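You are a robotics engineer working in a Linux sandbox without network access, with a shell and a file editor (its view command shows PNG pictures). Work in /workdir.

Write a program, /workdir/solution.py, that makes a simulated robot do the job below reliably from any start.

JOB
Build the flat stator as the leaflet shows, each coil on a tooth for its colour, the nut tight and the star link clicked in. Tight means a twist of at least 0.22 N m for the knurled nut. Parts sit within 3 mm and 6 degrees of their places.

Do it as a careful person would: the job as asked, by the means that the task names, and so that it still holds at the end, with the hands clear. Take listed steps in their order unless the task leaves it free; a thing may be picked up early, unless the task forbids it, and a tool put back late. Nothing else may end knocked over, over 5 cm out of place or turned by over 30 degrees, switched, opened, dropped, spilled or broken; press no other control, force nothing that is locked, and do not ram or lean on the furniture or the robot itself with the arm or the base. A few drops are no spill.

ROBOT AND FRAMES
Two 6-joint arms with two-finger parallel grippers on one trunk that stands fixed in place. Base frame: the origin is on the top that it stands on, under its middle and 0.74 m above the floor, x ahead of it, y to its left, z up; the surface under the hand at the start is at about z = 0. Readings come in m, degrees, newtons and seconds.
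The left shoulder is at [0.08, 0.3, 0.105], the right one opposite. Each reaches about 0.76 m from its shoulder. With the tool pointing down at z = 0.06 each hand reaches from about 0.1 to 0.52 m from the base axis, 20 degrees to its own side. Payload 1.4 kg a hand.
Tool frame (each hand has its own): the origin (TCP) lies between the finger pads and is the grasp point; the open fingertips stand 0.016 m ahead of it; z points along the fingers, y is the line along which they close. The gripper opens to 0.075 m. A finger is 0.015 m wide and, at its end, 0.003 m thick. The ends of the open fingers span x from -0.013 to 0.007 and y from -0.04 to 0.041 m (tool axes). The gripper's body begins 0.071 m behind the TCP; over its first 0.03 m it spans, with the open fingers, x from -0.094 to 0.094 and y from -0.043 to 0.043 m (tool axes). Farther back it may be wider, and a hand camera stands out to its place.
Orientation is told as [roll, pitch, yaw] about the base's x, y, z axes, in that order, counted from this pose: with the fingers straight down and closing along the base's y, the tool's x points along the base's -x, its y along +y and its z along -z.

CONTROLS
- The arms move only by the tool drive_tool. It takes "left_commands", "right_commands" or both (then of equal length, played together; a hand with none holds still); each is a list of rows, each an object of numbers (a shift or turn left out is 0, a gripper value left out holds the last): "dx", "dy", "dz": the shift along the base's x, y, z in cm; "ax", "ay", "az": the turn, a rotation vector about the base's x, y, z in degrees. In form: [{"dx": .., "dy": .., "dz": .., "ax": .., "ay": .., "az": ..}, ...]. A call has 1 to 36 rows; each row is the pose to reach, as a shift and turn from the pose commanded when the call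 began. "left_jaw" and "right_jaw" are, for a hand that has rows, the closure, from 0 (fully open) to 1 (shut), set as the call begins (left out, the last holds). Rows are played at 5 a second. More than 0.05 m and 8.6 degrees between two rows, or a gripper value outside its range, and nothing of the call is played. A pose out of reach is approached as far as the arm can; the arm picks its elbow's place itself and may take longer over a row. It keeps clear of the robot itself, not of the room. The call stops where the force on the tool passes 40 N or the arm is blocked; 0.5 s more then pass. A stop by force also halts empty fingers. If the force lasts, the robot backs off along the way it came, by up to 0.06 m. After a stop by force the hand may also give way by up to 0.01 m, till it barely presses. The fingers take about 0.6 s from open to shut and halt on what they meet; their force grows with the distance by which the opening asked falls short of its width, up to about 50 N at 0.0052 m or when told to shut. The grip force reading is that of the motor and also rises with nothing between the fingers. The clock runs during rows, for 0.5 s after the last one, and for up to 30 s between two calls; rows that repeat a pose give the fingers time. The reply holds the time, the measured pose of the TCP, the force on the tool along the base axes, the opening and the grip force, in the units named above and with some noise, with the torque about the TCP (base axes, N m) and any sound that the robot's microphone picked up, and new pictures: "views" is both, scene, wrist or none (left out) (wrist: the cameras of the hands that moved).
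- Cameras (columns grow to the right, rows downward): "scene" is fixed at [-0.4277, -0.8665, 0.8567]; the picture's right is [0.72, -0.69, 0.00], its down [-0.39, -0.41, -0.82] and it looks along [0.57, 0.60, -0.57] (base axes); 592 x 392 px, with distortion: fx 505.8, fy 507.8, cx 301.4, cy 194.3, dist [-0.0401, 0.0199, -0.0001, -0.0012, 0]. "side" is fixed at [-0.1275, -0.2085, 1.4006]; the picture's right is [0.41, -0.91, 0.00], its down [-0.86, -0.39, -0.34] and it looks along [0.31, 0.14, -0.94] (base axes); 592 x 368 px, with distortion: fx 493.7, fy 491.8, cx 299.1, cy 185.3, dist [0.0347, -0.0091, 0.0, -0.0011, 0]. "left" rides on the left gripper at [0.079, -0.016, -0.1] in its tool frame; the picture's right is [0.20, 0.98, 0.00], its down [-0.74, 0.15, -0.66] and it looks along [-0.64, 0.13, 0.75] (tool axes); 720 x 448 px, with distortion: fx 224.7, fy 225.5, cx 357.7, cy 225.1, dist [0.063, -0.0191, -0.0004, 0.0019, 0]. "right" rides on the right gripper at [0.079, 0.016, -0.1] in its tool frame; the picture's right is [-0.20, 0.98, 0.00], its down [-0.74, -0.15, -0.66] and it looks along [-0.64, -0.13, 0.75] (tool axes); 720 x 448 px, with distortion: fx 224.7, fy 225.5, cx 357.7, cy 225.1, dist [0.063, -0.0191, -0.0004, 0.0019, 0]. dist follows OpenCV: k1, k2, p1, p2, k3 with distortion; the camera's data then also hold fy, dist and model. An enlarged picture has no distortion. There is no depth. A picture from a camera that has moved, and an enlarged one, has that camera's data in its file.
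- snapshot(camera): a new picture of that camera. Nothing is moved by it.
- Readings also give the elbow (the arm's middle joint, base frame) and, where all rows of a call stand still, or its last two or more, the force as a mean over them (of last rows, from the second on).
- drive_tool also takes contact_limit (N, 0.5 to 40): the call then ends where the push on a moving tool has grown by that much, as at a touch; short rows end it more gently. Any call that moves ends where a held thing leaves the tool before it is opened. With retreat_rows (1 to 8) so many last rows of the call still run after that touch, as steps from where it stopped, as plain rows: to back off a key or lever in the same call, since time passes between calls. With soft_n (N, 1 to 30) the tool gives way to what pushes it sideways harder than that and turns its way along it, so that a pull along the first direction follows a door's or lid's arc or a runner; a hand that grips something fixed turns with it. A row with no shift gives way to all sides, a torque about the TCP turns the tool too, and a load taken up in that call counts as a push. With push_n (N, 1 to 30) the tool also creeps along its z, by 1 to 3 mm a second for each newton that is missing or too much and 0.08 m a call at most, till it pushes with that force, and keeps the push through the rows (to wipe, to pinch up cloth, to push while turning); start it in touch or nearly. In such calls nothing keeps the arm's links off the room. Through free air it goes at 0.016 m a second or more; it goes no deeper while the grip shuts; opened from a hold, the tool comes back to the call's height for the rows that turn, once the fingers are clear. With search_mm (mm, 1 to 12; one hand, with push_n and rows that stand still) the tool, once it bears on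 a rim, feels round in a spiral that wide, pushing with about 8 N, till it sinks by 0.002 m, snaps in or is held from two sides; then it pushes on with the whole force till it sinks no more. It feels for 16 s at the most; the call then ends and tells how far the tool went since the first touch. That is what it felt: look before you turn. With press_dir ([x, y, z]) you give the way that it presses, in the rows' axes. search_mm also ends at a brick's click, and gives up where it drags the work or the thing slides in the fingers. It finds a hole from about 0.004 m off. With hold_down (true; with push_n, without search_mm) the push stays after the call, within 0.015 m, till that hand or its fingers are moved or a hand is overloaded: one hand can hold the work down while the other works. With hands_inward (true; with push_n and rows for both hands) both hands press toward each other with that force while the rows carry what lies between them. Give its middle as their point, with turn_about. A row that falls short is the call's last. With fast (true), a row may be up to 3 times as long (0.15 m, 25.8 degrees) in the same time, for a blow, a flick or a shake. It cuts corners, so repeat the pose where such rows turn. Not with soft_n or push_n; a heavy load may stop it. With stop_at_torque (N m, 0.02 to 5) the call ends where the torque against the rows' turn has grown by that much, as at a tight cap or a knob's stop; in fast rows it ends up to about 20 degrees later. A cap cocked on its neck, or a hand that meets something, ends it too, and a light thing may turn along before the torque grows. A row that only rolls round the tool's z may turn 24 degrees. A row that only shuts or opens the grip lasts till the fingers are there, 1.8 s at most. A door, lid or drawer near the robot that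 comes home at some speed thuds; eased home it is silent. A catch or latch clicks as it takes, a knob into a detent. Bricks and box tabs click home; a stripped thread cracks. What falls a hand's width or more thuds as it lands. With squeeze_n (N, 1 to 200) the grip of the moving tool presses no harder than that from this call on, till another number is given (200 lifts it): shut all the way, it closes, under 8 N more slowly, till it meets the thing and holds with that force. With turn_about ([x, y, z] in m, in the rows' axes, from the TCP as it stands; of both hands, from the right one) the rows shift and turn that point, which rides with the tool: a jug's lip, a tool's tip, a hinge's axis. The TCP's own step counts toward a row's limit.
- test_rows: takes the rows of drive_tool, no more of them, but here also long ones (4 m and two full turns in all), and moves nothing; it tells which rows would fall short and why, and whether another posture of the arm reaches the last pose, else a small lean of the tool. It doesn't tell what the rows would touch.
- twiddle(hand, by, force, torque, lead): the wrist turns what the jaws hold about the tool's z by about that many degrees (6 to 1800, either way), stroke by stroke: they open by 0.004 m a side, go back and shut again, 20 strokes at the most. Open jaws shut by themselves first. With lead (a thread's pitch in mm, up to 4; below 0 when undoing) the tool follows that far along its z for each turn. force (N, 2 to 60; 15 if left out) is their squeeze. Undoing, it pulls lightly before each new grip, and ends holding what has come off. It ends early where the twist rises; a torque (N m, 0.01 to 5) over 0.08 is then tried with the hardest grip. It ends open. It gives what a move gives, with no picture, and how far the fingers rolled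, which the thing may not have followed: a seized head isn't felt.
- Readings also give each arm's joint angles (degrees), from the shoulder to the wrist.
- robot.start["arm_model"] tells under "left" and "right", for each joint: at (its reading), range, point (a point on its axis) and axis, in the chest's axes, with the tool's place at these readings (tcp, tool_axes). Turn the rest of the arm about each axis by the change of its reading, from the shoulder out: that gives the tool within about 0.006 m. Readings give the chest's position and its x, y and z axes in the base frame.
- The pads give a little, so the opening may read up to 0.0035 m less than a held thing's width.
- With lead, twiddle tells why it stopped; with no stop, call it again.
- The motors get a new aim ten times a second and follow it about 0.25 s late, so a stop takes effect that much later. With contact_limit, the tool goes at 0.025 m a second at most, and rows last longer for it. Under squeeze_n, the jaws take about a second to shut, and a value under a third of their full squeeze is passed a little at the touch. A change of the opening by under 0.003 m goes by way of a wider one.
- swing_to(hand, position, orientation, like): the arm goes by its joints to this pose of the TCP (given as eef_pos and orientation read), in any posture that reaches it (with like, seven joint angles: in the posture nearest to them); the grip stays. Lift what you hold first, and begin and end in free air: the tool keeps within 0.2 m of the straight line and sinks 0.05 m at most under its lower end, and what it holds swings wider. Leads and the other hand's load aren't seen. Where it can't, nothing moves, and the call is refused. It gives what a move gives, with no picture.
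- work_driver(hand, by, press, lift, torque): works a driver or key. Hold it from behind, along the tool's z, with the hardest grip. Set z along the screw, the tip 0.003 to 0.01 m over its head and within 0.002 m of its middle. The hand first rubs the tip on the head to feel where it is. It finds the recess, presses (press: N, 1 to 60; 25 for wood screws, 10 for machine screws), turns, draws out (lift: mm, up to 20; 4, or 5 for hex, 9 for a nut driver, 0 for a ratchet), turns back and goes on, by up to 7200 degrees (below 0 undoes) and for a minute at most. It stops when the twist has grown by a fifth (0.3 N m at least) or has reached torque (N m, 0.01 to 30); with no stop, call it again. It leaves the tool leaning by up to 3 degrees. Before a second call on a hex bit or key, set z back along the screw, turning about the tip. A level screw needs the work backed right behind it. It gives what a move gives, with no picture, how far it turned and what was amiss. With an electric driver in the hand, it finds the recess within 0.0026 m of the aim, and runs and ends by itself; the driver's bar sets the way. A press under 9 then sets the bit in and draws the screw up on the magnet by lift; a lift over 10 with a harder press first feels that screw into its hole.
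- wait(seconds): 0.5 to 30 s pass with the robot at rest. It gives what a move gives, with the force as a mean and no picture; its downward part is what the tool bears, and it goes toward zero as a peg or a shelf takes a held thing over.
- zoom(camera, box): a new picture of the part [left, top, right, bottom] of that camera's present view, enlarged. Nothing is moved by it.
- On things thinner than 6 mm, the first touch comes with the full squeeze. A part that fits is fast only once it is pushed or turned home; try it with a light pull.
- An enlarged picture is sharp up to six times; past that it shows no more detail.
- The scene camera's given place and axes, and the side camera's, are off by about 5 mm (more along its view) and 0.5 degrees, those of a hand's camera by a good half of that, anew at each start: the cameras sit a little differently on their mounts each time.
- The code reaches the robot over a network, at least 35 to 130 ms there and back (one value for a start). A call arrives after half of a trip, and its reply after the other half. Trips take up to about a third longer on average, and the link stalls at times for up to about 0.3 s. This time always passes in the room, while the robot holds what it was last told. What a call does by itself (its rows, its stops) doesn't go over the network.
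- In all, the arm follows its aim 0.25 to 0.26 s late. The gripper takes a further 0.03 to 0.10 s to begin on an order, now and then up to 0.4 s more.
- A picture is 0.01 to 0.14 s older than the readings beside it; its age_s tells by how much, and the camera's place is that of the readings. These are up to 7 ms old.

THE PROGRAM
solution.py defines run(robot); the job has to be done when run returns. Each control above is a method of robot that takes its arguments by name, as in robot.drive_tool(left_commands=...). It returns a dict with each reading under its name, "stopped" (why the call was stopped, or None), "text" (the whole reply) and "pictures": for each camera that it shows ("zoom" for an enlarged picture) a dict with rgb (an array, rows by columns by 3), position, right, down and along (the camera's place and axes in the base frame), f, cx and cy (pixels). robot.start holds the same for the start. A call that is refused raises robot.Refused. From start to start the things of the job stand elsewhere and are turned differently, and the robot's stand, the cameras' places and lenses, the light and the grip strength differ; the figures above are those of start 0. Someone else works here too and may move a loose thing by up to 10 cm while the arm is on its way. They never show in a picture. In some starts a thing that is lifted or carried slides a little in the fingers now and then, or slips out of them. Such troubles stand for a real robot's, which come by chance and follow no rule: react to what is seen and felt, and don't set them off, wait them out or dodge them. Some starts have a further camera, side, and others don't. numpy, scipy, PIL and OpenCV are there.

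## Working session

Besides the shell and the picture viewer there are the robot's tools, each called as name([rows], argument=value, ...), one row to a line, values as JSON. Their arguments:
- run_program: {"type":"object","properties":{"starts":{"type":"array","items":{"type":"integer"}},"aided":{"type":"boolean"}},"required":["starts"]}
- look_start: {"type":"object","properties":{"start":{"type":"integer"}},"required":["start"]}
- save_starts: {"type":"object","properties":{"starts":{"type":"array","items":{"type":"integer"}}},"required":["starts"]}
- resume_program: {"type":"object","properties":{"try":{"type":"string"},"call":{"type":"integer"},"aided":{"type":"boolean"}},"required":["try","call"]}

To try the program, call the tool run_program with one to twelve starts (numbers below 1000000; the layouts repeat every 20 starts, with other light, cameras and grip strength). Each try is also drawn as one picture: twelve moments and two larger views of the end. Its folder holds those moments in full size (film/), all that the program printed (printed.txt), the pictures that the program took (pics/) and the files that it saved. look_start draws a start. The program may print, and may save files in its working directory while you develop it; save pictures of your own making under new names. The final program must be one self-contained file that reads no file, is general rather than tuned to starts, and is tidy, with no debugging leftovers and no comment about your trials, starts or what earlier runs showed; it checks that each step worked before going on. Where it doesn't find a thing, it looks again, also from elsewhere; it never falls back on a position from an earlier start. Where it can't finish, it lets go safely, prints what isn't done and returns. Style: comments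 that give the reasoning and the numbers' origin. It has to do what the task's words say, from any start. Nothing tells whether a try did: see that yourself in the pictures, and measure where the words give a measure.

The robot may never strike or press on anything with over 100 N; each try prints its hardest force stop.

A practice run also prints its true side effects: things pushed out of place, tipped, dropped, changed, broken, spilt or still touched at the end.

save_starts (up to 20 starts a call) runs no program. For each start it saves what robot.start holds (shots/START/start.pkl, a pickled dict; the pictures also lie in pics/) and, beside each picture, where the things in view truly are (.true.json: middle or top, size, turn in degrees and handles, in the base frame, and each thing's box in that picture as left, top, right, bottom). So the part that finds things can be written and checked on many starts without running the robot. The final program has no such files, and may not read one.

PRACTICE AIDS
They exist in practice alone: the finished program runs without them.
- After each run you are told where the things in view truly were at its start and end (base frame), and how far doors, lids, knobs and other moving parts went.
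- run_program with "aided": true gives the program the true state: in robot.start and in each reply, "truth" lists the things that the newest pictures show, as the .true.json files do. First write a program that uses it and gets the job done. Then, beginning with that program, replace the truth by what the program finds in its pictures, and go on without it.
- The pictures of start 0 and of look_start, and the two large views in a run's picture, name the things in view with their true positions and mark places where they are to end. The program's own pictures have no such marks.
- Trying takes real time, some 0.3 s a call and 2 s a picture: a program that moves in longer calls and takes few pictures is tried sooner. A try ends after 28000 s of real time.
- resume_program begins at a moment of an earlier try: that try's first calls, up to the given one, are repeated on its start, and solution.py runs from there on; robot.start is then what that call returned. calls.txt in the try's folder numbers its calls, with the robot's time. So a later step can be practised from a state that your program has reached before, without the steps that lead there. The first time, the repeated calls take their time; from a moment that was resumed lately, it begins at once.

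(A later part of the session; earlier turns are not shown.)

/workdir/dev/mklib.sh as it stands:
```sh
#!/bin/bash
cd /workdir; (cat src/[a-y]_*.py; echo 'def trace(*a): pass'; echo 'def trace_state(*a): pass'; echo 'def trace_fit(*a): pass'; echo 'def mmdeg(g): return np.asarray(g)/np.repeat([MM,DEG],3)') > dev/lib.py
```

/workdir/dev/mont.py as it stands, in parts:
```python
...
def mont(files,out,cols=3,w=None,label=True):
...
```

run_program(starts=[300,301,302,303,304,305,306,307,308,309,310,311])

```text
start 300: the program ran to its end; ended at 711 s after 536 calls; force stops 0; side effects: none; picture: runs/035_start300/film.png
truly, at the start (base frame, m): coil middle [0.457, 0.119, 0.01], turned -5.0 degrees; coil middle [0.384, -0.238, 0.01], turned 142.0 degrees; coil middle [0.409, 0.193, 0.01], turned -126.0 degrees; coil middle [0.445, -0.313, 0.01], turned -169.0 degrees; coil middle [0.321, 0.172, 0.01], turned 63.0 degrees; coil middle [0.206, 0.065, 0.01], turned -125.0 degrees; coil middle [0.378, 0.101, 0.01], turned 19.0 degrees; coil middle [0.298, 0.248, 0.01], turned 46.0 degrees; coil middle [0.331, -0.428, 0.01], turned -108.0 degrees; clamp disc middle [0.348, 0.342, 0.008], turned 23.0 degrees; knurled nut middle [0.527, -0.434, 0.007], turned 43.0 degrees; star link middle [0.192, -0.4, 0.012], turned 178.0 degrees; stator core middle [0.355, -0.05, 0.031], turned -90.0 degrees; work gloves middle [0.624, 0.398, 0.013], turned -82.0 degrees; leaflet middle [0.607, -0.049, 0.133], turned -92.0 degrees
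truly, at the end (base frame, m): coil middle [0.392, -0.093, 0.024], turned -60.0 degrees; coil middle [0.33, -0.081, 0.024], turned -140.0 degrees; coil middle [0.33, -0.017, 0.024], turned 140.0 degrees; coil middle [0.318, -0.05, 0.024], turned 180.0 degrees; coil middle [0.359, 0.0, 0.024], turned 100.0 degrees; coil middle [0.359, -0.099, 0.024], turned -100.0 degrees; coil middle [0.393, -0.006, 0.024], turned 60.0 degrees; coil middle [0.415, -0.067, 0.024], turned -20.0 degrees; coil middle [0.415, -0.033, 0.024], turned 20.0 degrees; clamp disc middle [0.368, -0.049, 0.041], turned -59.0 degrees; knurled nut middle [0.368, -0.05, 0.056], turned 120.0 degrees; star link middle [0.277, -0.05, 0.033], turned -90.0 degrees; work gloves middle [0.624, 0.398, 0.013], turned -82.0 degrees
Setback: the yellow coil is not where it was.
Setback: the yellow coil has slipped out of the fingers.
The stator is built.

start 301: the program ran to its end; ended at 732 s after 564 calls; force stops 0; side effects: none; picture: runs/035_start301/film.png
truly, at the start (base frame, m): coil middle [0.128, 0.224, 0.01], turned -126.0 degrees; coil middle [0.327, -0.122, 0.01], turned -39.0 degrees; coil middle [0.32, 0.295, 0.01], turned 70.0 degrees; coil middle [0.469, -0.116, 0.01], turned 136.0 degrees; coil middle [0.175, 0.11, 0.01], turned 167.0 degrees; coil middle [0.397, -0.346, 0.01], turned 151.0 degrees; coil middle [0.251, 0.367, 0.01], turned 89.0 degrees; coil middle [0.49, 0.149, 0.01], turned -102.0 degrees; coil middle [0.188, -0.244, 0.01], turned 2.0 degrees; clamp disc middle [0.417, 0.448, 0.008], turned 68.0 degrees; knurled nut middle [0.404, -0.153, 0.007], turned -4.0 degrees; star link middle [0.55, -0.214, 0.012], turned 99.0 degrees; stator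 core middle [0.355, 0.05, 0.031], turned -90.0 degrees; work gloves middle [0.624, 0.498, 0.013], turned -82.0 degrees; leaflet middle [0.632, 0.05, 0.133], turned -90.0 degrees
truly, at the end (base frame, m): coil middle [0.393, 0.007, 0.024], turned -60.0 degrees; coil middle [0.33, 0.018, 0.024], turned -140.0 degrees; coil middle [0.33, 0.082, 0.024], turned 140.0 degrees; coil middle [0.318, 0.05, 0.024], turned 180.0 degrees; coil middle [0.415, 0.032, 0.024], turned -20.0 degrees; coil middle [0.415, 0.067, 0.024], turned 20.0 degrees; coil middle [0.394, 0.093, 0.024], turned 60.0 degrees; coil middle [0.36, 0.099, 0.024], turned 100.0 degrees; coil middle [0.36, 0.001, 0.024], turned -100.0 degrees; clamp disc middle [0.369, 0.05, 0.041], turned -74.0 degrees; knurled nut middle [0.368, 0.05, 0.056], turned -167.0 degrees; star link middle [0.277, 0.05, 0.033], turned -89.0 degrees; work gloves middle [0.624, 0.498, 0.013], turned -82.0 degrees; stator core middle [0.355, 0.05, 0.031], turned -90.0 degrees
The stator is built.

start 302: the program ran to its end; ended at 643 s after 504 calls; force stops 0; side effects: none; picture: runs/035_start302/film.png
truly, at the start (base frame, m): coil middle [0.074, 0.127, 0.01], turned -52.0 degrees; coil middle [0.134, -0.233, 0.01], turned 83.0 degrees; coil middle [0.208, 0.294, 0.01], turned 168.0 degrees; coil middle [0.21, -0.342, 0.01], turned -20.0 degrees; coil middle [0.11, -0.027, 0.01], turned -72.0 degrees; coil middle [0.33, -0.2, 0.01], turned 79.0 degrees; coil middle [0.354, 0.094, 0.01], turned 179.0 degrees; coil middle [0.396, -0.053, 0.01], turned 171.0 degrees; coil middle [0.219, -0.209, 0.01], turned -27.0 degrees; clamp disc middle [0.352, 0.356, 0.008], turned -28.0 degrees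; knurled nut middle [0.316, -0.339, 0.007], turned 0.0 degrees; star link middle [0.372, -0.263, 0.012], turned 176.0 degrees; work gloves middle [0.524, 0.398, 0.013], turned -82.0 degrees; leaflet middle [0.536, -0.034, 0.133], turned -90.0 degrees; stator core middle [0.255, -0.05, 0.031], turned -90.0 degrees
truly, at the end (base frame, m): coil middle [0.293, -0.007, 0.024], turned 60.0 degrees; coil middle [0.315, -0.067, 0.024], turned -20.0 degrees; coil middle [0.315, -0.033, 0.024], turned 20.0 degrees; coil middle [0.293, -0.093, 0.024], turned -60.0 degrees; coil middle [0.26, -0.001, 0.024], turned 100.0 degrees; coil middle [0.23, -0.018, 0.024], turned 140.0 degrees; coil middle [0.218, -0.05, 0.024], turned -180.0 degrees; coil middle [0.229, -0.081, 0.024], turned -140.0 degrees; coil middle [0.259, -0.099, 0.024], turned -100.0 degrees; clamp disc middle [0.268, -0.05, 0.041], turned 17.0 degrees; knurled nut middle [0.268, -0.05, 0.056], turned 5.0 degrees; star link middle [0.177, -0.05, 0.033], turned -89.0 degrees; work gloves middle [0.524, 0.398, 0.013], turned -82.0 degrees; stator core middle [0.254, -0.05, 0.031], turned -90.0 degrees
Setback: the blue coil is not where it was.
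The stator is built.

start 303: the program ran to its end; ended at 716 s after 607 calls; force stops 0; side effects: none; picture: runs/035_start303/film.png
truly, at the start (base frame, m): coil middle [0.382, 0.065, 0.01], turned 84.0 degrees; coil middle [0.275, -0.259, 0.01], turned 145.0 degrees; coil middle [0.292, 0.175, 0.01], turned -146.0 degrees; coil middle [0.373, -0.267, 0.01], turned -12.0 degrees; coil middle [0.389, 0.173, 0.01], turned -91.0 degrees; coil middle [0.374, -0.474, 0.01], turned -160.0 degrees; coil middle [0.09, 0.139, 0.01], turned 120.0 degrees; coil middle [0.455, 0.209, 0.01], turned -159.0 degrees; coil middle [0.154, -0.347, 0.01], turned -121.0 degrees; clamp disc middle [0.176, -0.043, 0.008], turned 39.0 degrees; knurled nut middle [0.453, -0.398, 0.007], turned 100.0 degrees; star link middle [0.433, -0.317, 0.012], turned -15.0 degrees; stator core middle [0.355, -0.1, 0.031], turned -90.0 degrees; work gloves middle [0.624, 0.348, 0.013], turned -82.0 degrees; leaflet middle [0.596, -0.086, 0.133], turned -87.0 degrees
truly, at the end (base frame, m): coil middle [0.318, -0.1, 0.024], turned 180.0 degrees; coil middle [0.329, -0.132, 0.024], turned -140.0 degrees; coil middle [0.329, -0.067, 0.024], turned 140.0 degrees; coil middle [0.393, -0.144, 0.024], turned -60.0 degrees; coil middle [0.415, -0.117, 0.024], turned -20.0 degrees; coil middle [0.393, -0.057, 0.024], turned 60.0 degrees; coil middle [0.359, -0.05, 0.024], turned 100.0 degrees; coil middle [0.415, -0.083, 0.024], turned 20.0 degrees; clamp disc middle [0.368, -0.099, 0.041], turned 38.0 degrees; knurled nut middle [0.368, -0.1, 0.056], turned -43.0 degrees; star link middle [0.277, -0.1, 0.033], turned -90.0 degrees; work gloves middle [0.624, 0.348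, 0.013], turned -82.0 degrees; stator core middle [0.354, -0.1, 0.031], turned -90.0 degrees
The stator is built.

start 304: the program ran to its end; ended at 673 s after 513 calls; force stops 0; side effects: none; picture: runs/035_start304/film.png
truly, at the start (base frame, m): coil middle [0.163, 0.056, 0.01], turned 116.0 degrees; coil middle [0.411, -0.263, 0.01], turned -115.0 degrees; coil middle [0.471, 0.247, 0.01], turned -164.0 degrees; coil middle [0.591, -0.44, 0.01], turned 81.0 degrees; coil middle [0.233, 0.043, 0.01], turned 171.0 degrees; coil middle [0.161, -0.386, 0.01], turned 16.0 degrees; coil middle [0.417, 0.079, 0.01], turned -22.0 degrees; coil middle [0.36, 0.176, 0.01], turned 180.0 degrees; coil middle [0.516, -0.345, 0.01], turned -171.0 degrees; clamp disc middle [0.246, 0.225, 0.008], turned 138.0 degrees; knurled nut middle [0.369, -0.44, 0.007], turned -57.0 degrees; star link middle [0.426, -0.393, 0.012], turned -111.0 degrees; stator core middle [0.355, -0.1, 0.031], turned -90.0 degrees; work gloves middle [0.624, 0.348, 0.013], turned -82.0 degrees; leaflet middle [0.627, -0.084, 0.133], turned -88.0 degrees
truly, at the end (base frame, m): coil middle [0.318, -0.099, 0.024], turned -180.0 degrees; coil middle [0.33, -0.132, 0.024], turned -140.0 degrees; coil middle [0.33, -0.068, 0.024], turned 140.0 degrees; coil middle [0.393, -0.143, 0.024], turned -60.0 degrees; coil middle [0.36, -0.051, 0.024], turned 100.0 degrees; coil middle [0.36, -0.149, 0.024], turned -100.0 degrees; coil middle [0.393, -0.057, 0.024], turned 60.0 degrees; coil middle [0.415, -0.117, 0.024], turned -20.0 degrees; coil middle [0.415, -0.083, 0.024], turned 20.0 degrees; clamp disc middle [0.369, -0.1, 0.041], turned 137.0 degrees; knurled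 nut middle [0.368, -0.1, 0.056], turned -5.0 degrees; star link middle [0.277, -0.1, 0.033], turned -90.0 degrees; work gloves middle [0.624, 0.348, 0.013], turned -82.0 degrees; stator core middle [0.355, -0.1, 0.031], turned -90.0 degrees
The stator is built.

start 305: the program ran to its end; ended at 691 s after 527 calls; force stops 0; side effects: none; picture: runs/035_start305/film.png
truly, at the start (base frame, m): coil middle [0.271, 0.2, 0.01], turned 11.0 degrees; coil middle [0.446, -0.092, 0.01], turned -14.0 degrees; coil middle [0.314, 0.347, 0.01], turned 40.0 degrees; coil middle [0.163, -0.088, 0.01], turned -51.0 degrees; coil middle [0.477, 0.195, 0.01], turned -119.0 degrees; coil middle [0.5, 0.025, 0.01], turned -170.0 degrees; coil middle [0.48, 0.483, 0.01], turned -146.0 degrees; coil middle [0.353, 0.468, 0.01], turned -130.0 degrees; coil middle [0.222, -0.218, 0.01], turned -34.0 degrees; clamp disc middle [0.371, 0.25, 0.008], turned 155.0 degrees; knurled nut middle [0.374, -0.148, 0.007], turned -103.0 degrees; star link middle [0.45, -0.283, 0.012], turned -40.0 degrees; stator core middle [0.355, 0.05, 0.031], turned -90.0 degrees; work gloves middle [0.624, 0.498, 0.013], turned -82.0 degrees; leaflet middle [0.632, 0.05, 0.133], turned -90.0 degrees
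truly, at the end (base frame, m): coil middle [0.393, 0.007, 0.024], turned -60.0 degrees; coil middle [0.415, 0.032, 0.024], turned -20.0 degrees; coil middle [0.33, 0.083, 0.024], turned 140.0 degrees; coil middle [0.392, 0.093, 0.024], turned 60.0 degrees; coil middle [0.33, 0.018, 0.024], turned -140.0 degrees; coil middle [0.414, 0.067, 0.024], turned 20.0 degrees; coil middle [0.318, 0.049, 0.024], turned -180.0 degrees; coil middle [0.359, 0.1, 0.024], turned 100.0 degrees; coil middle [0.359, 0.001, 0.024], turned -100.0 degrees; clamp disc middle [0.367, 0.05, 0.041], turned 18.0 degrees; knurled nut middle [0.368, 0.05, 0.056], turned 70.0 degrees; star link middle [0.277, 0.05, 0.033], turned -90.0 degrees; work gloves middle [0.624, 0.498, 0.013], turned -82.0 degrees; stator core middle [0.354, 0.05, 0.031], turned -90.0 degrees
Setback: the red coil is not where it was.
The stator is built.

start 306: the program ran to its end; ended at 732 s after 554 calls; force stops 0; side effects: none; picture: runs/035_start306/film.png
truly, at the start (base frame, m): coil middle [0.431, 0.186, 0.01], turned 35.0 degrees; coil middle [0.124, 0.06, 0.01], turned 59.0 degrees; coil middle [0.141, 0.357, 0.01], turned -176.0 degrees; coil middle [0.313, -0.375, 0.01], turned -168.0 degrees; coil middle [0.395, 0.252, 0.01], turned -82.0 degrees; coil middle [0.196, -0.246, 0.01], turned 96.0 degrees; coil middle [0.124, 0.208, 0.01], turned 3.0 degrees; coil middle [0.291, 0.261, 0.01], turned -14.0 degrees; coil middle [0.404, -0.233, 0.01], turned 52.0 degrees; clamp disc middle [0.316, 0.399, 0.008], turned -85.0 degrees; knurled nut middle [0.363, -0.134, 0.007], turned -73.0 degrees; star link middle [0.359, -0.298, 0.012], turned 123.0 degrees; stator core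 middle [0.305, 0.05, 0.031], turned -90.0 degrees; leaflet middle [0.58, 0.067, 0.133], turned -90.0 degrees; work gloves middle [0.574, 0.498, 0.013], turned -82.0 degrees
truly, at the end (base frame, m): coil middle [0.343, 0.007, 0.024], turned -60.0 degrees; coil middle [0.31, 0.1, 0.024], turned 100.0 degrees; coil middle [0.365, 0.067, 0.024], turned 20.0 degrees; coil middle [0.268, 0.05, 0.024], turned 180.0 degrees; coil middle [0.28, 0.018, 0.024], turned -140.0 degrees; coil middle [0.309, 0.001, 0.024], turned -100.0 degrees; coil middle [0.343, 0.094, 0.024], turned 60.0 degrees; coil middle [0.365, 0.033, 0.024], turned -20.0 degrees; coil middle [0.28, 0.083, 0.024], turned 140.0 degrees; clamp disc middle [0.318, 0.05, 0.041], turned -64.0 degrees; knurled nut middle [0.318, 0.05, 0.056], turned 43.0 degrees; star link middle [0.227, 0.05, 0.033], turned -91.0 degrees; work gloves middle [0.574, 0.498, 0.013], turned -82.0 degrees; stator core middle [0.305, 0.05, 0.031], turned -90.0 degrees
Setback: the star link is not where it was.
The stator is built.

start 307: the program ran to its end; ended at 618 s after 506 calls; force stops 0; side effects: none; picture: runs/035_start307/film.png
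truly, at the start (base frame, m): coil middle [0.304, 0.261, 0.01], turned -170.0 degrees; coil middle [0.241, -0.27, 0.01], turned -78.0 degrees; coil middle [0.489, -0.027, 0.01], turned -94.0 degrees; coil middle [0.411, -0.404, 0.01], turned -136.0 degrees; coil middle [0.125, 0.216, 0.01], turned -4.0 degrees; coil middle [0.474, -0.225, 0.01], turned 15.0 degrees; coil middle [0.438, 0.213, 0.01], turned 111.0 degrees; coil middle [0.219, 0.153, 0.01], turned -122.0 degrees; coil middle [0.192, 0.031, 0.01], turned 29.0 degrees; clamp disc middle [0.376, 0.39, 0.008], turned 144.0 degrees; knurled nut middle [0.384, -0.15, 0.007], turned 131.0 degrees; star link middle [0.398, -0.275, 0.012], turned 136.0 degrees; work gloves middle [0.624, 0.448, 0.013], turned -82.0 degrees; stator core middle [0.355, 0.0, 0.031], turned -90.0 degrees; leaflet middle [0.63, -0.014, 0.133], turned -90.0 degrees
truly, at the end (base frame, m): coil middle [0.318, 0.001, 0.024], turned 180.0 degrees; coil middle [0.329, -0.032, 0.024], turned -140.0 degrees; coil middle [0.414, 0.017, 0.024], turned 20.0 degrees; coil middle [0.392, -0.043, 0.024], turned -60.0 degrees; coil middle [0.359, 0.05, 0.024], turned 100.0 degrees; coil middle [0.359, -0.049, 0.024], turned -100.0 degrees; coil middle [0.393, 0.043, 0.024], turned 60.0 degrees; coil middle [0.415, -0.017, 0.024], turned -20.0 degrees; coil middle [0.33, 0.033, 0.024], turned 140.0 degrees; clamp disc middle [0.368, 0.0, 0.041], turned -157.0 degrees; knurled nut middle [0.368, 0.0, 0.056], turned -153.0 degrees; star link middle [0.276, 0.001, 0.033], turned -90.0 degrees; work gloves middle [0.624, 0.448, 0.013], turned -82.0 degrees
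The stator is built.

start 308: the program ran to its end; ended at 1271 s after 887 calls; force stops 0; side effects: none; picture: runs/035_start308/film.png
truly, at the start (base frame, m): coil middle [0.361, 0.267, 0.01], turned -167.0 degrees; coil middle [0.438, -0.15, 0.01], turned -8.0 degrees; coil middle [0.113, 0.024, 0.01], turned 103.0 degrees; coil middle [0.262, -0.305, 0.01], turned -152.0 degrees; coil middle [0.437, 0.02, 0.01], turned 9.0 degrees; coil middle [0.255, 0.008, 0.01], turned 132.0 degrees; coil middle [0.117, 0.158, 0.01], turned -37.0 degrees; coil middle [0.36, 0.026, 0.01], turned 160.0 degrees; coil middle [0.151, -0.26, 0.01], turned 78.0 degrees; clamp disc middle [0.404, 0.137, 0.008], turned 120.0 degrees; knurled nut middle [0.268, -0.495, 0.007], turned -92.0 degrees; star link middle [0.337, -0.393, 0.012], turned -140.0 degrees; leaflet middle [0.575, -0.213, 0.133], turned -90.0 degrees; stator core middle [0.305, -0.15, 0.031], turned -90.0 degrees; work gloves middle [0.574, 0.298, 0.013], turned -82.0 degrees
truly, at the end (base frame, m): coil middle [0.268, -0.15, 0.024], turned -180.0 degrees; coil middle [0.309, -0.101, 0.024], turned 100.0 degrees; coil middle [0.31, -0.199, 0.024], turned -100.0 degrees; coil middle [0.343, -0.193, 0.024], turned -60.0 degrees; coil middle [0.365, -0.166, 0.024], turned -20.0 degrees; coil middle [0.365, -0.133, 0.024], turned 20.0 degrees; coil middle [0.343, -0.107, 0.024], turned 60.0 degrees; coil middle [0.28, -0.182, 0.024], turned -140.0 degrees; coil middle [0.28, -0.118, 0.024], turned 140.0 degrees; clamp disc middle [0.318, -0.15, 0.042], turned 117.0 degrees; knurled nut middle [0.335, -0.392, 0.007], turned -35.0 degrees; star link middle [0.408, -0.305, 0.013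], turned -172.0 degrees; work gloves middle [0.574, 0.298, 0.013], turned -82.0 degrees; stator core middle [0.305, -0.15, 0.031], turned -90.0 degrees; leaflet middle [0.575, -0.213, 0.133], turned -90.0 degrees
Setback: the red coil has slipped out of the fingers.
Setback: the yellow coil has slipped out of the fingers.
Setback: the blue coil has slipped out of the fingers.
Setback: the knurled nut has slipped out of the fingers.
Setback: the knurled nut is not where it was.
Setback: the knurled nut is not where it was.
Setback: the next part is out of sight or out of reach.
Setback: the knurled nut is not where it was.
Setback: the next part is out of sight or out of reach.
Setback: the knurled nut is not where it was.
Setback: the knurled nut is not where it was.
Not done: the knurled nut, the star link.

start 309: the program ran to its end; ended at 677 s after 543 calls; force stops 0; side effects: none; picture: runs/035_start309/film.png
truly, at the start (base frame, m): coil middle [0.212, -0.105, 0.01], turned -12.0 degrees; coil middle [0.501, -0.422, 0.01], turned -72.0 degrees; coil middle [0.132, 0.116, 0.01], turned 108.0 degrees; coil middle [0.614, -0.332, 0.01], turned -104.0 degrees; coil middle [0.268, 0.033, 0.01], turned 101.0 degrees; coil middle [0.136, -0.218, 0.01], turned 3.0 degrees; coil middle [0.136, -0.052, 0.01], turned 86.0 degrees; coil middle [0.393, 0.058, 0.01], turned 58.0 degrees; coil middle [0.418, -0.295, 0.01], turned 27.0 degrees; clamp disc middle [0.305, 0.305, 0.008], turned 137.0 degrees; knurled nut middle [0.377, -0.427, 0.007], turned -57.0 degrees; star link middle [0.492, -0.16, 0.012], turned -48.0 degrees; stator core middle [0.355, -0.1, 0.031], turned -90.0 degrees; work gloves middle [0.624, 0.348, 0.013],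 turned -82.0 degrees; leaflet middle [0.628, -0.077, 0.133], turned -89.0 degrees
truly, at the end (base frame, m): coil middle [0.393, -0.143, 0.024], turned -60.0 degrees; coil middle [0.33, -0.132, 0.024], turned -140.0 degrees; coil middle [0.33, -0.068, 0.024], turned 140.0 degrees; coil middle [0.394, -0.057, 0.024], turned 60.0 degrees; coil middle [0.36, -0.05, 0.024], turned 100.0 degrees; coil middle [0.36, -0.149, 0.024], turned -100.0 degrees; coil middle [0.319, -0.1, 0.024], turned 180.0 degrees; coil middle [0.414, -0.117, 0.024], turned -20.0 degrees; coil middle [0.415, -0.083, 0.024], turned 20.0 degrees; clamp disc middle [0.369, -0.1, 0.041], turned 136.0 degrees; knurled nut middle [0.368, -0.1, 0.056], turned 77.0 degrees; star link middle [0.277, -0.1, 0.033], turned -90.0 degrees; work gloves middle [0.624, 0.348, 0.013], turned -82.0 degrees; stator core middle [0.355, -0.1, 0.031], turned -90.0 degrees
Setback: the red coil is not where it was.
Setback: the yellow coil has slipped out of the fingers.
The stator is built.

start 310: the program ran to its end; ended at 620 s after 496 calls; force stops 0; side effects: none; picture: runs/035_start310/film.png
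truly, at the start (base frame, m): coil middle [0.153, 0.225, 0.01], turned 64.0 degrees; coil middle [0.021, -0.125, 0.01], turned -123.0 degrees; coil middle [0.373, 0.207, 0.01], turned 141.0 degrees; coil middle [0.127, -0.179, 0.01], turned 118.0 degrees; coil middle [0.301, 0.418, 0.01], turned -50.0 degrees; coil middle [0.324, -0.237, 0.01], turned 96.0 degrees; coil middle [0.269, 0.328, 0.01], turned -62.0 degrees; coil middle [0.14, -0.021, 0.01], turned -4.0 degrees; coil middle [0.392, -0.11, 0.01], turned -110.0 degrees; clamp disc middle [0.383, 0.318, 0.008], turned -7.0 degrees; knurled nut middle [0.238, -0.113, 0.007], turned 94.0 degrees; star link middle [0.306, -0.146, 0.012], turned -23.0 degrees; leaflet middle [0.57, 0.077, 0.133], turned -87.0 degrees; stator core middle [0.305, 0.05, 0.031], turned -90.0 degrees; work gloves middle [0.574, 0.498, 0.013], turned -82.0 degrees
truly, at the end (base frame, m): coil middle [0.343, 0.093, 0.024], turned 60.0 degrees; coil middle [0.365, 0.033, 0.024], turned -20.0 degrees; coil middle [0.365, 0.067, 0.024], turned 20.0 degrees; coil middle [0.343, 0.007, 0.024], turned -60.0 degrees; coil middle [0.28, 0.018, 0.024], turned -140.0 degrees; coil middle [0.28, 0.082, 0.024], turned 140.0 degrees; coil middle [0.268, 0.051, 0.024], turned -180.0 degrees; coil middle [0.31, 0.099, 0.024], turned 100.0 degrees; coil middle [0.31, 0.001, 0.024], turned -100.0 degrees; clamp disc middle [0.319, 0.05, 0.041], turned -8.0 degrees; knurled nut middle [0.318, 0.05, 0.056], turned -94.0 degrees; star link middle [0.227, 0.05, 0.033], turned -90.0 degrees; work gloves middle [0.574, 0.498, 0.013], turned -82.0 degrees; stator core middle [0.305, 0.05, 0.031], turned -90.0 degrees
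The stator is built.

start 311: the program ran to its end; ended at 736 s after 546 calls; force stops 0; side effects: none; picture: runs/035_start311/film.png
truly, at the start (base frame, m): coil middle [0.491, -0.086, 0.01], turned -15.0 degrees; coil middle [0.448, -0.296, 0.01], turned 122.0 degrees; coil middle [0.136, 0.073, 0.01], turned 173.0 degrees; coil middle [0.46, -0.366, 0.01], turned 157.0 degrees; coil middle [0.366, 0.046, 0.01], turned 36.0 degrees; coil middle [0.201, -0.096, 0.01], turned -158.0 degrees; coil middle [0.294, 0.084, 0.01], turned 36.0 degrees; coil middle [0.061, 0.133, 0.01], turned 13.0 degrees; coil middle [0.229, -0.458, 0.01], turned 50.0 degrees; clamp disc middle [0.415, 0.256, 0.008], turned 121.0 degrees; knurled nut middle [0.315, -0.321, 0.007], turned 145.0 degrees; star link middle [0.204, -0.196, 0.012], turned 48.0 degrees; stator core middle [0.355, -0.1, 0.031], turned -90.0 degrees; work gloves middle [0.624, 0.348, 0.013], turned -82.0 degrees; leaflet middle [0.634, -0.095, 0.133], turned -90.0 degrees
truly, at the end (base frame, m): coil middle [0.392, -0.057, 0.024], turned 60.0 degrees; coil middle [0.33, -0.132, 0.024], turned -140.0 degrees; coil middle [0.33, -0.067, 0.024], turned 140.0 degrees; coil middle [0.393, -0.143, 0.024], turned -60.0 degrees; coil middle [0.359, -0.051, 0.024], turned 100.0 degrees; coil middle [0.415, -0.084, 0.024], turned 20.0 degrees; coil middle [0.318, -0.1, 0.024], turned -180.0 degrees; coil middle [0.415, -0.117, 0.024], turned -20.0 degrees; coil middle [0.359, -0.149, 0.024], turned -100.0 degrees; clamp disc middle [0.369, -0.1, 0.041], turned 116.0 degrees; knurled nut middle [0.368, -0.1, 0.056], turned -39.0 degrees; star link middle [0.277, -0.1, 0.033],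 turned -90.0 degrees; work gloves middle [0.624, 0.348, 0.013], turned -82.0 degrees; stator core middle [0.354, -0.1, 0.031], turned -90.0 degrees
Setback: the red coil has slipped out of the fingers.
Setback: the red coil has slipped out of the fingers.
Setback: the yellow coil is not where it was.
Setback: the yellow coil has slipped out of the fingers.
The stator is built.
```

View /workdir/runs/035_start308/film.png

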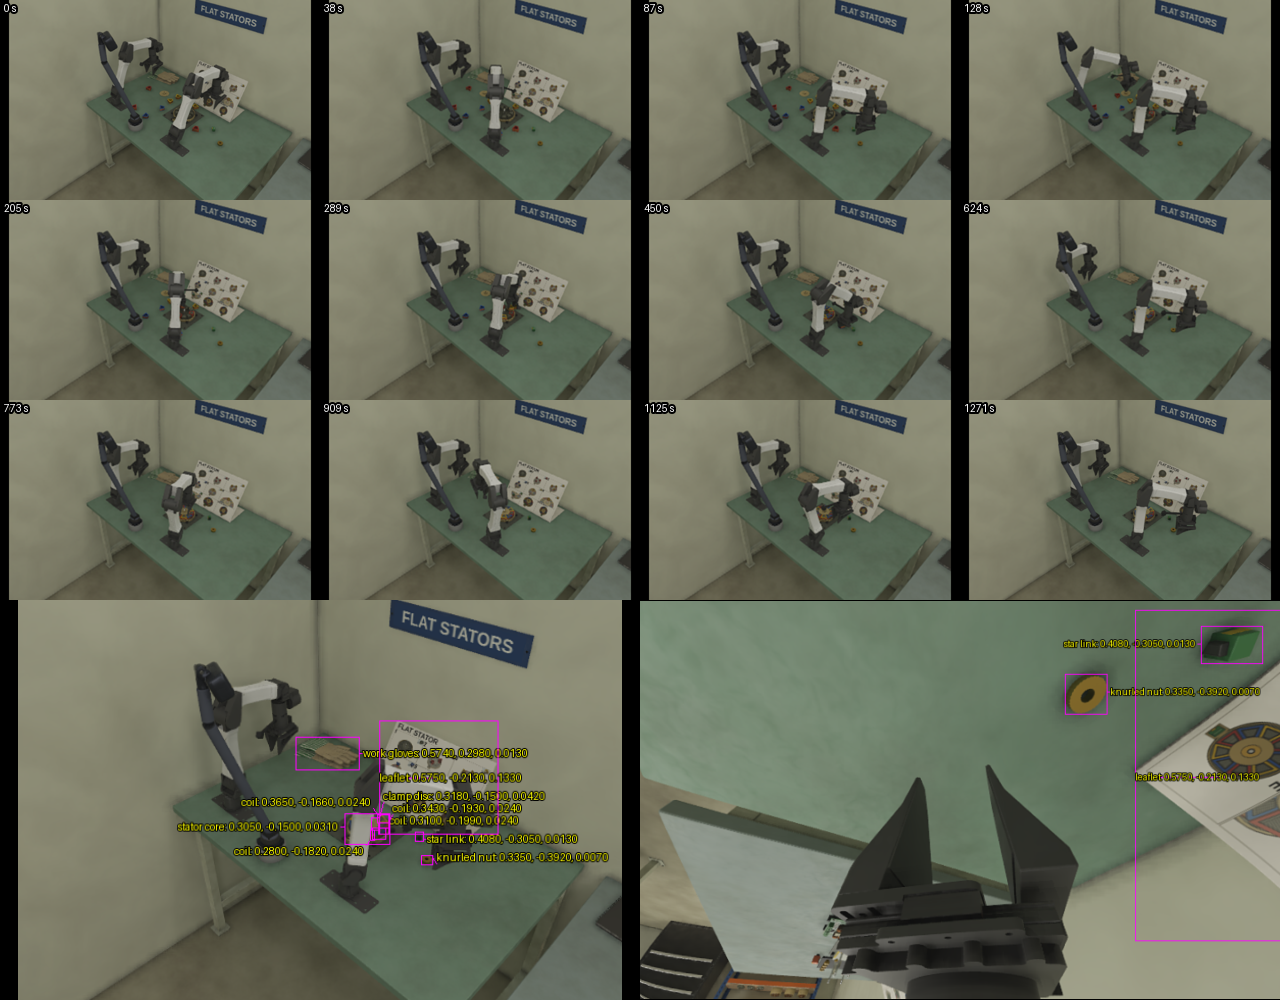

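View /workdir/runs/035_start303/film.png

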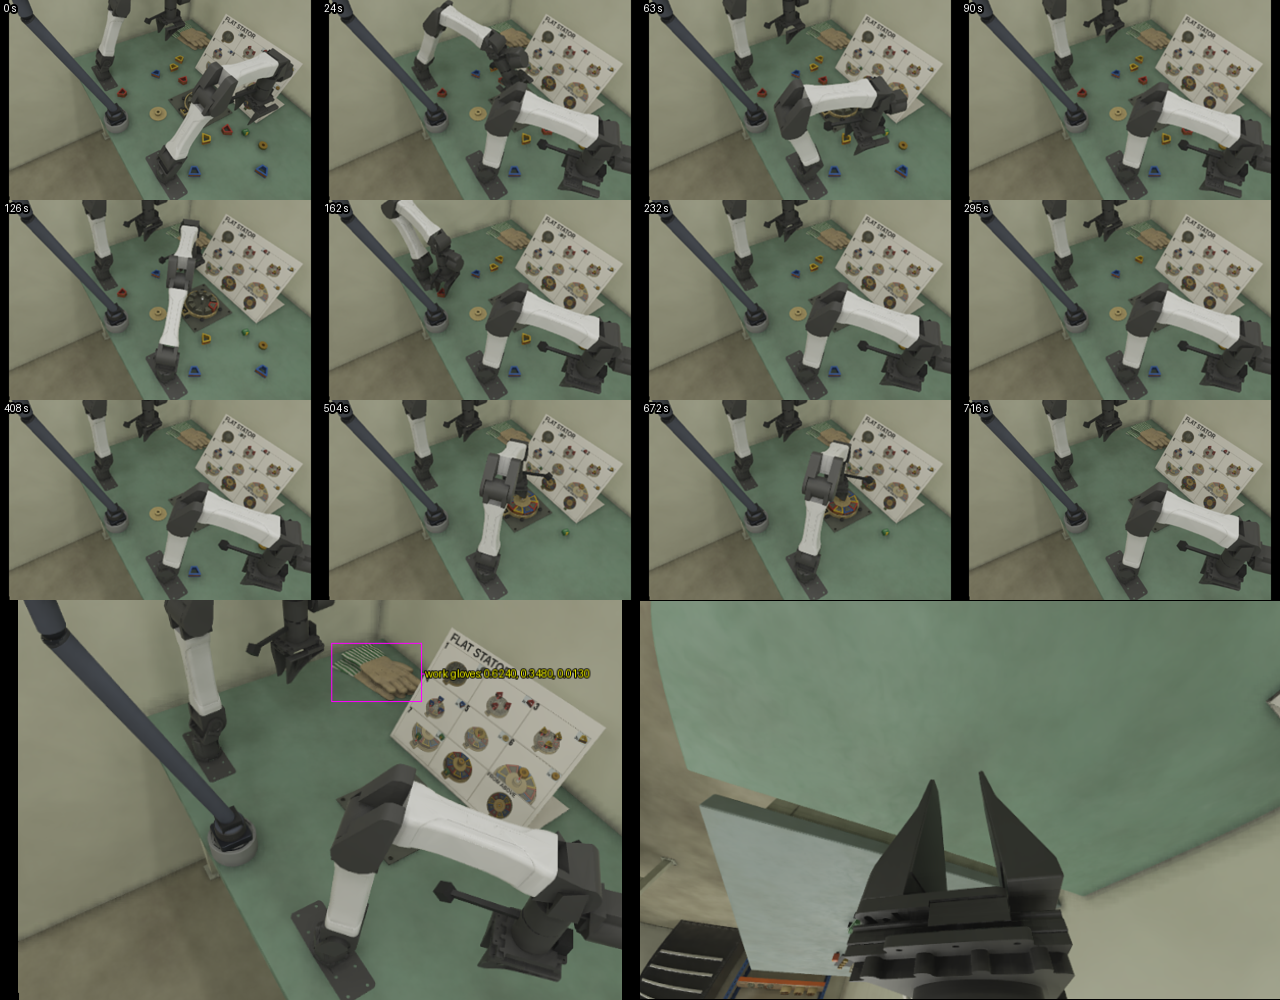

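```bash
cd /workdir/runs/035_start308; ls; ls pics | wc -l; sed -n 480,640p calls.txt | cut -c1-170; cat ../../dev/mk.sh ../../dev/mkres.sh; ls ../../dev
```

```text
calls.txt
film
film.png
pics
printed.txt
solution.py
892
480 568.2 s snapshot
481 569.1 s zoom
482 570.4 s zoom
483 575.9 s drive_tool
484 575.9 s snapshot
485 576.7 s zoom
486 585.0 s drive_tool
487 588.8 s drive_tool
488 588.9 s snapshot
489 589.7 s zoom
490 592.8 s drive_tool
491 592.9 s snapshot
492 593.7 s zoom
493 595.1 s zoom
494 598.1 s drive_tool
495 598.1 s snapshot
496 599.0 s zoom
497 601.8 s drive_tool
498 601.9 s snapshot
499 605.3 s drive_tool
500 605.4 s snapshot
501 606.3 s zoom
502 607.7 s zoom
503 612.9 s drive_tool
504 615.5 s drive_tool
505 615.5 s snapshot
506 616.4 s zoom
507 619.2 s drive_tool
508 619.2 s snapshot
509 620.1 s zoom
510 621.0 s zoom
511 624.3 s drive_tool
512 624.4 s snapshot
513 627.7 s drive_tool
514 627.8 s snapshot
515 631.4 s drive_tool
516 633.0 s drive_tool
517 633.0 s snapshot
518 633.9 s zoom
519 635.1 s zoom
520 639.0 s drive_tool
521 639.1 s snapshot
522 640.1 s zoom
523 643.6 s drive_tool
524 643.7 s snapshot
525 647.1 s drive_tool
526 647.1 s snapshot
527 648.0 s zoom
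528 651.4 s drive_tool
529 651.5 s snapshot
530 652.4 s zoom
531 655.0 s drive_tool
532 656.8 s drive_tool
533 656.9 s snapshot
534 657.8 s zoom
535 661.1 s drive_tool
536 661.1 s snapshot
537 662.0 s zoom
538 665.5 s drive_tool
539 665.6 s snapshot
540 668.6 s drive_tool
541 669.6 s drive_tool
542 669.7 s test_rows
543 673.3 s drive_tool
544 673.3 s zoom
545 675.5 s drive_tool
546 675.5 s snapshot
547 676.4 s zoom
548 680.3 s drive_tool
549 680.4 s snapshot
550 685.5 s drive_tool
551 685.6 s snapshot
552 686.5 s zoom
553 690.3 s drive_tool
554 696.2 s drive_tool
555 696.2 s snapshot
556 697.0 s zoom
557 698.4 s zoom
558 702.2 s drive_tool
559 702.3 s snapshot
560 703.2 s zoom
561 708.9 s drive_tool
562 709.0 s snapshot
563 709.8 s zoom
564 710.9 s zoom
565 718.4 s drive_tool
566 722.2 s drive_tool
567 722.2 s snapshot
568 723.1 s zoom
569 726.1 s drive_tool
570 726.2 s snapshot
571 727.0 s zoom
572 730.1 s drive_tool
573 730.1 s snapshot
574 731.0 s zoom
575 733.8 s drive_tool
576 733.8 s snapshot
577 734.7 s zoom
578 738.4 s drive_tool
579 738.5 s snapshot
580 739.3 s zoom
581 740.7 s zoom
582 745.8 s drive_tool
583 748.4 s drive_tool
584 748.5 s snapshot
585 749.3 s zoom
586 752.1 s drive_tool
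587 752.2 s snapshot
588 753.0 s zoom
589 753.9 s zoom
590 757.2 s drive_tool
591 757.2 s snapshot
592 760.6 s drive_tool
593 760.7 s snapshot
594 764.2 s drive_tool
595 765.8 s drive_tool
596 765.9 s snapshot
597 766.7 s zoom
598 767.9 s zoom
599 771.7 s drive_tool
600 771.8 s snapshot
601 772.6 s zoom
602 776.2 s drive_tool
603 776.3 s snapshot
604 779.7 s drive_tool
605 779.8 s snapshot
606 780.6 s zoom
607 783.9 s drive_tool
608 784.0 s snapshot
609 784.8 s zoom
610 787.6 s drive_tool
611 789.4 s drive_tool
612 789.4 s snapshot
613 790.3 s zoom
614 793.5 s drive_tool
615 793.6 s snapshot
616 794.5 s zoom
617 798.0 s drive_tool
618 798.0 s snapshot
619 801.2 s drive_tool
620 801.3 s test_rows
621 805.1 s drive_tool
622 805.1 s zoom
623 808.1 s drive_tool
624 808.2 s snapshot
625 809.0 s zoom
626 812.8 s drive_tool
627 812.9 s snapshot
628 818.0 s drive_tool
629 818.1 s snapshot
630 818.9 s zoom
631 822.4 s drive_tool
632 828.4 s drive_tool
633 828.5 s snapshot
634 829.3 s zoom
635 830.5 s zoom
636 834.3 s drive_tool
637 834.4 s snapshot
638 835.3 s zoom
639 836.2 s zoom
640 841.8 s drive_tool
#!/bin/bash
# development build: sources + optional experiment + logging
cd /workdir; cat src/[a-y]_*.py $@ dev/devlib.py > solution.py; python3 -m py_compile solution.py; dev/mklib.sh
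#!/bin/bash
# mkres.sh RUN CALL exp/file.py : build for resume_program; the experiment calls load_state(STATE)
cd /workdir; python3 -c "
import pickle;print('STATE=',pickle.load(open('runs/$1/states.pkl','rb'))[$2])" > /tmp/state.py; dev/mk.sh /tmp/state.py $3
a.png
a1.png
a2.png
a3.png
ba.py
body.pkl
cal0.py
cal1.py
cal2.py
core0.py
core1.py
core2.py
core_views.pkl
core_views3.pkl
devlib.py
ed.py
evalcore.py
evalfit.py
explib.py
fake.py
final.py
fing.py
fits.py
found.py
h.txt
harvest.py
k0.py
layouts.py
lib.py
lib012.py
lib_old.py
m.png
m2.png
m_scene0.png
m_scene1.png
m_side0.png
m_side1.png
matches.pkl
mf.py
mk.sh
mkdrop.sh
mklib.sh
mkres.sh
mont.py
near.py
p0.txt
p1.txt
part_views.pkl
parts0.py
parts1.py
plan0.py
plan1.py
plan2.out
plan2.py
refit.py
replay.py
solution_final_a.py
st.py
stiff.py
t.py
t1.py
t10.py
t2.py
t3.py
t4.py
t5.py
t6.py
t7.py
t8.py
t9.py
util.py
why.py
```

```bash
cd /workdir/dev; cat mont.py; cat devlib.py; sed -n 440,480p ../runs/035_start308/calls.txt; ls ../runs/035_start308/pics | sed -n 1,12p; ls ../runs/035_start303/pics | tail -8
```

```text
import sys,cv2,numpy as np
def mont(files,out,cols=3,w=None,label=True):
    ims=[cv2.imread(f) if isinstance(f,str) else f for f in files]
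    if w: ims=[cv2.resize(i,(w,int(i.shape[0]*w/i.shape[1])),interpolation=cv2.INTER_AREA) for i in ims]
    H=max(i.shape[0] for i in ims);W=max(i.shape[1] for i in ims)
    rows=(len(ims)+cols-1)//cols
    o=np.zeros((rows*H,cols*W,3),np.uint8)
    for k,i in enumerate(ims):
        i=i.copy()
        if label and isinstance(files[k],str): cv2.putText(i,files[k].split('/')[-1][:-4],(3,14),0,0.5,(255,255,255),1,cv2.LINE_AA)
        o[k//cols*H:k//cols*H+i.shape[0],k%cols*W:k%cols*W+i.shape[1]]=i
    cv2.imwrite(out,o)
if __name__=='__main__':
    mont(sys.argv[4:],sys.argv[1],int(sys.argv[2]),int(sys.argv[3]) or None)

import pickle as _pk, time as _tm
np.set_printoptions(precision=1,suppress=True,linewidth=200)
_L=None
class _Log:
    def __init__(s,robot):
        s._r=robot; s.start=robot.start; s.Refused=robot.Refused; s.calls=[('start',{},s._strip(robot.start))]; s.fits=[]; s.lines=[]; s.states={}
    def _strip(s,r):
        o=dict(r); o['pictures']={c:{k:v for k,v in p.items() if k!='rgb'} for c,p in r.get('pictures',{}).items()}; return o
    def __getattr__(s,name):
        def f(**kw):
            try: r=getattr(s._r,name)(**kw)
            except s.Refused as e:
                s.calls.append((name,kw,{'refused':str(e)})); trace('REFUSED',e); raise
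            s.calls.append((name,kw,s._strip(r))); return r
        return f
def _fmt(v):
    if isinstance(v,(float,np.floating)): return f'{v:.2f}'
    if isinstance(v,list): return ' '.join(map(_fmt,v))
    return str(v)
def mmdeg(g): return np.asarray(g)/np.repeat([MM,DEG],3)
def trace(*a):
    if _L: _L.lines.append(f'{len(_L.calls)-1} '+' '.join(map(_fmt,a)))
def trace_fit(shape,fit,blockers):
    if _L: _L.fits.append((len(_L.calls)-1,next((k for k,v in KINDS.items() if v.shape is shape),'core' if shape.lumps else 'finger'),fit.pose.copy(),fit.share,fit.found,[b.astype(np.float32) for b in blockers]))
_main=run
def run(robot):
    global _L
    _L=_Log(robot);t=_tm.time();c=_tm.process_time()
    try: _main(_L)
    finally:
        _pk.dump(_L.calls,open('log.pkl','wb'));_pk.dump(_L.fits,open('fits.pkl','wb'));open('trace.txt','w').write('\n'.join(_L.lines)+'\n')
        print(f'calls {len(_L.calls)} wall {_tm.time()-t:.0f} cpu {_tm.process_time()-c:.0f}')
import io as _io, base64 as _b64, zlib as _z
def _named():
    d={k:v for k,v in globals().items() if isinstance(v,type) and v.__module__==__name__}
    d.update({('K',k):v for k,v in KINDS.items()});d.update({('S',k,i):s for k,v in SEATS.items() for i,s in enumerate(v)});d['robot']=_L;d['Refused']=_L.Refused
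    return d
def trace_state(job):
    N={id(v):k for k,v in _named().items()}
    class P(_pk.Pickler):
        def persistent_id(s,o):
            if isinstance(o,np.ndarray) and o.dtype==np.uint8 and o.ndim==3: return ('Z',o.shape)
            return N.get(id(o))
    f=_io.BytesIO();P(f).dump(job);_L.states[len(_L.calls)-1]=_b64.b64encode(_z.compress(f.getvalue()));_pk.dump(_L.states,open('states.pkl','wb'));trace('STATE')
    if len(_L.states)==1:
        B=job.bench;_pk.dump(dict(core=B.core,leaflet=B.leaflet,parts=[(p.kind.name,p.pose) for p in B.parts]),open('found.pkl','wb'))
def load_state(b):
    N=_named()
    class U(_pk.Unpickler):
        def persistent_load(s,k): return np.zeros(k[1],np.uint8) if k[0]=='Z' else N[k]
    return U(_io.BytesIO(_z.decompress(_b64.b64decode(b)))).load()
440 513.6 s drive_tool
441 513.6 s zoom
442 513.8 s zoom
443 514.6 s drive_tool
444 514.6 s zoom
445 514.8 s zoom
446 516.6 s drive_tool
447 518.2 s drive_tool
448 519.1 s drive_tool
449 521.1 s drive_tool
450 521.2 s zoom
451 521.3 s zoom
452 523.2 s drive_tool
453 523.3 s test_rows
454 527.1 s drive_tool
455 527.1 s zoom
456 527.9 s drive_tool
457 528.0 s zoom
458 528.1 s test_rows
459 530.1 s drive_tool
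460 531.4 s drive_tool
461 533.4 s drive_tool
462 533.4 s zoom
463 536.8 s drive_tool
464 537.8 s drive_tool
465 540.0 s drive_tool
466 540.0 s snapshot
467 540.9 s zoom
468 544.7 s drive_tool
469 544.7 s snapshot
470 545.5 s zoom
471 551.4 s drive_tool
472 551.5 s snapshot
473 552.4 s zoom
474 555.6 s drive_tool
475 562.2 s drive_tool
476 562.2 s snapshot
477 563.1 s zoom
478 564.3 s zoom
479 568.2 s drive_tool
480 568.2 s snapshot
000_left.json
000_left.png
000_right.json
000_right.png
000_scene.json
000_scene.png
000_side.json
000_side.png
001_zoom.json
001_zoom.png
002_zoom.json
002_zoom.png
646_zoom.json
646_zoom.png
647_zoom.json
647_zoom.png
649_zoom.json
649_zoom.png
650_zoom.json
650_zoom.png
```

```bash
cd /workdir/dev; python3 - <<'E'
import glob
from mont import mont
def pics(run):
    calls=[l.split() for l in open(f'../runs/{run}/calls.txt')]
    cs=[int(c[0]) for c in calls if c[-1] in('zoom','snapshot')]
    fs=sorted(f for f in glob.glob(f'../runs/{run}/pics/*.png') if '/000_' not in f)
    print(len(cs),len(fs))
    return dict(zip(cs,fs))
P=pics('035_start308')
sel=[455,457,462,466,467,469,470,472,473,476,477,478,537,539,544,546]
print([(c,P[c][-14:]) for c in sel])
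mont([P[c] for c in sel],'m.png',4,400)
P=pics('035_start303')
ks=sorted(P)
mont([P[k] for k in (ks[-14],ks[-2])],'m2.png',2,600)
E
```

```text
442 442
[(455, 's/499_zoom.png'), (457, 's/501_zoom.png'), (462, 's/507_zoom.png'), (466, '/511_right.png'), (467, 's/512_zoom.png'), (469, '/514_right.png'), (470, 's/515_zoom.png'), (472, '/517_right.png'), (473, 's/518_zoom.png'), (476, 's/522_left.png'), (477, 's/523_zoom.png'), (478, 's/524_zoom.png'), (537, 's/586_zoom.png'), (539, 's/588_left.png'), (544, 's/593_zoom.png'), (546, '/595_right.png')]
243 243
```

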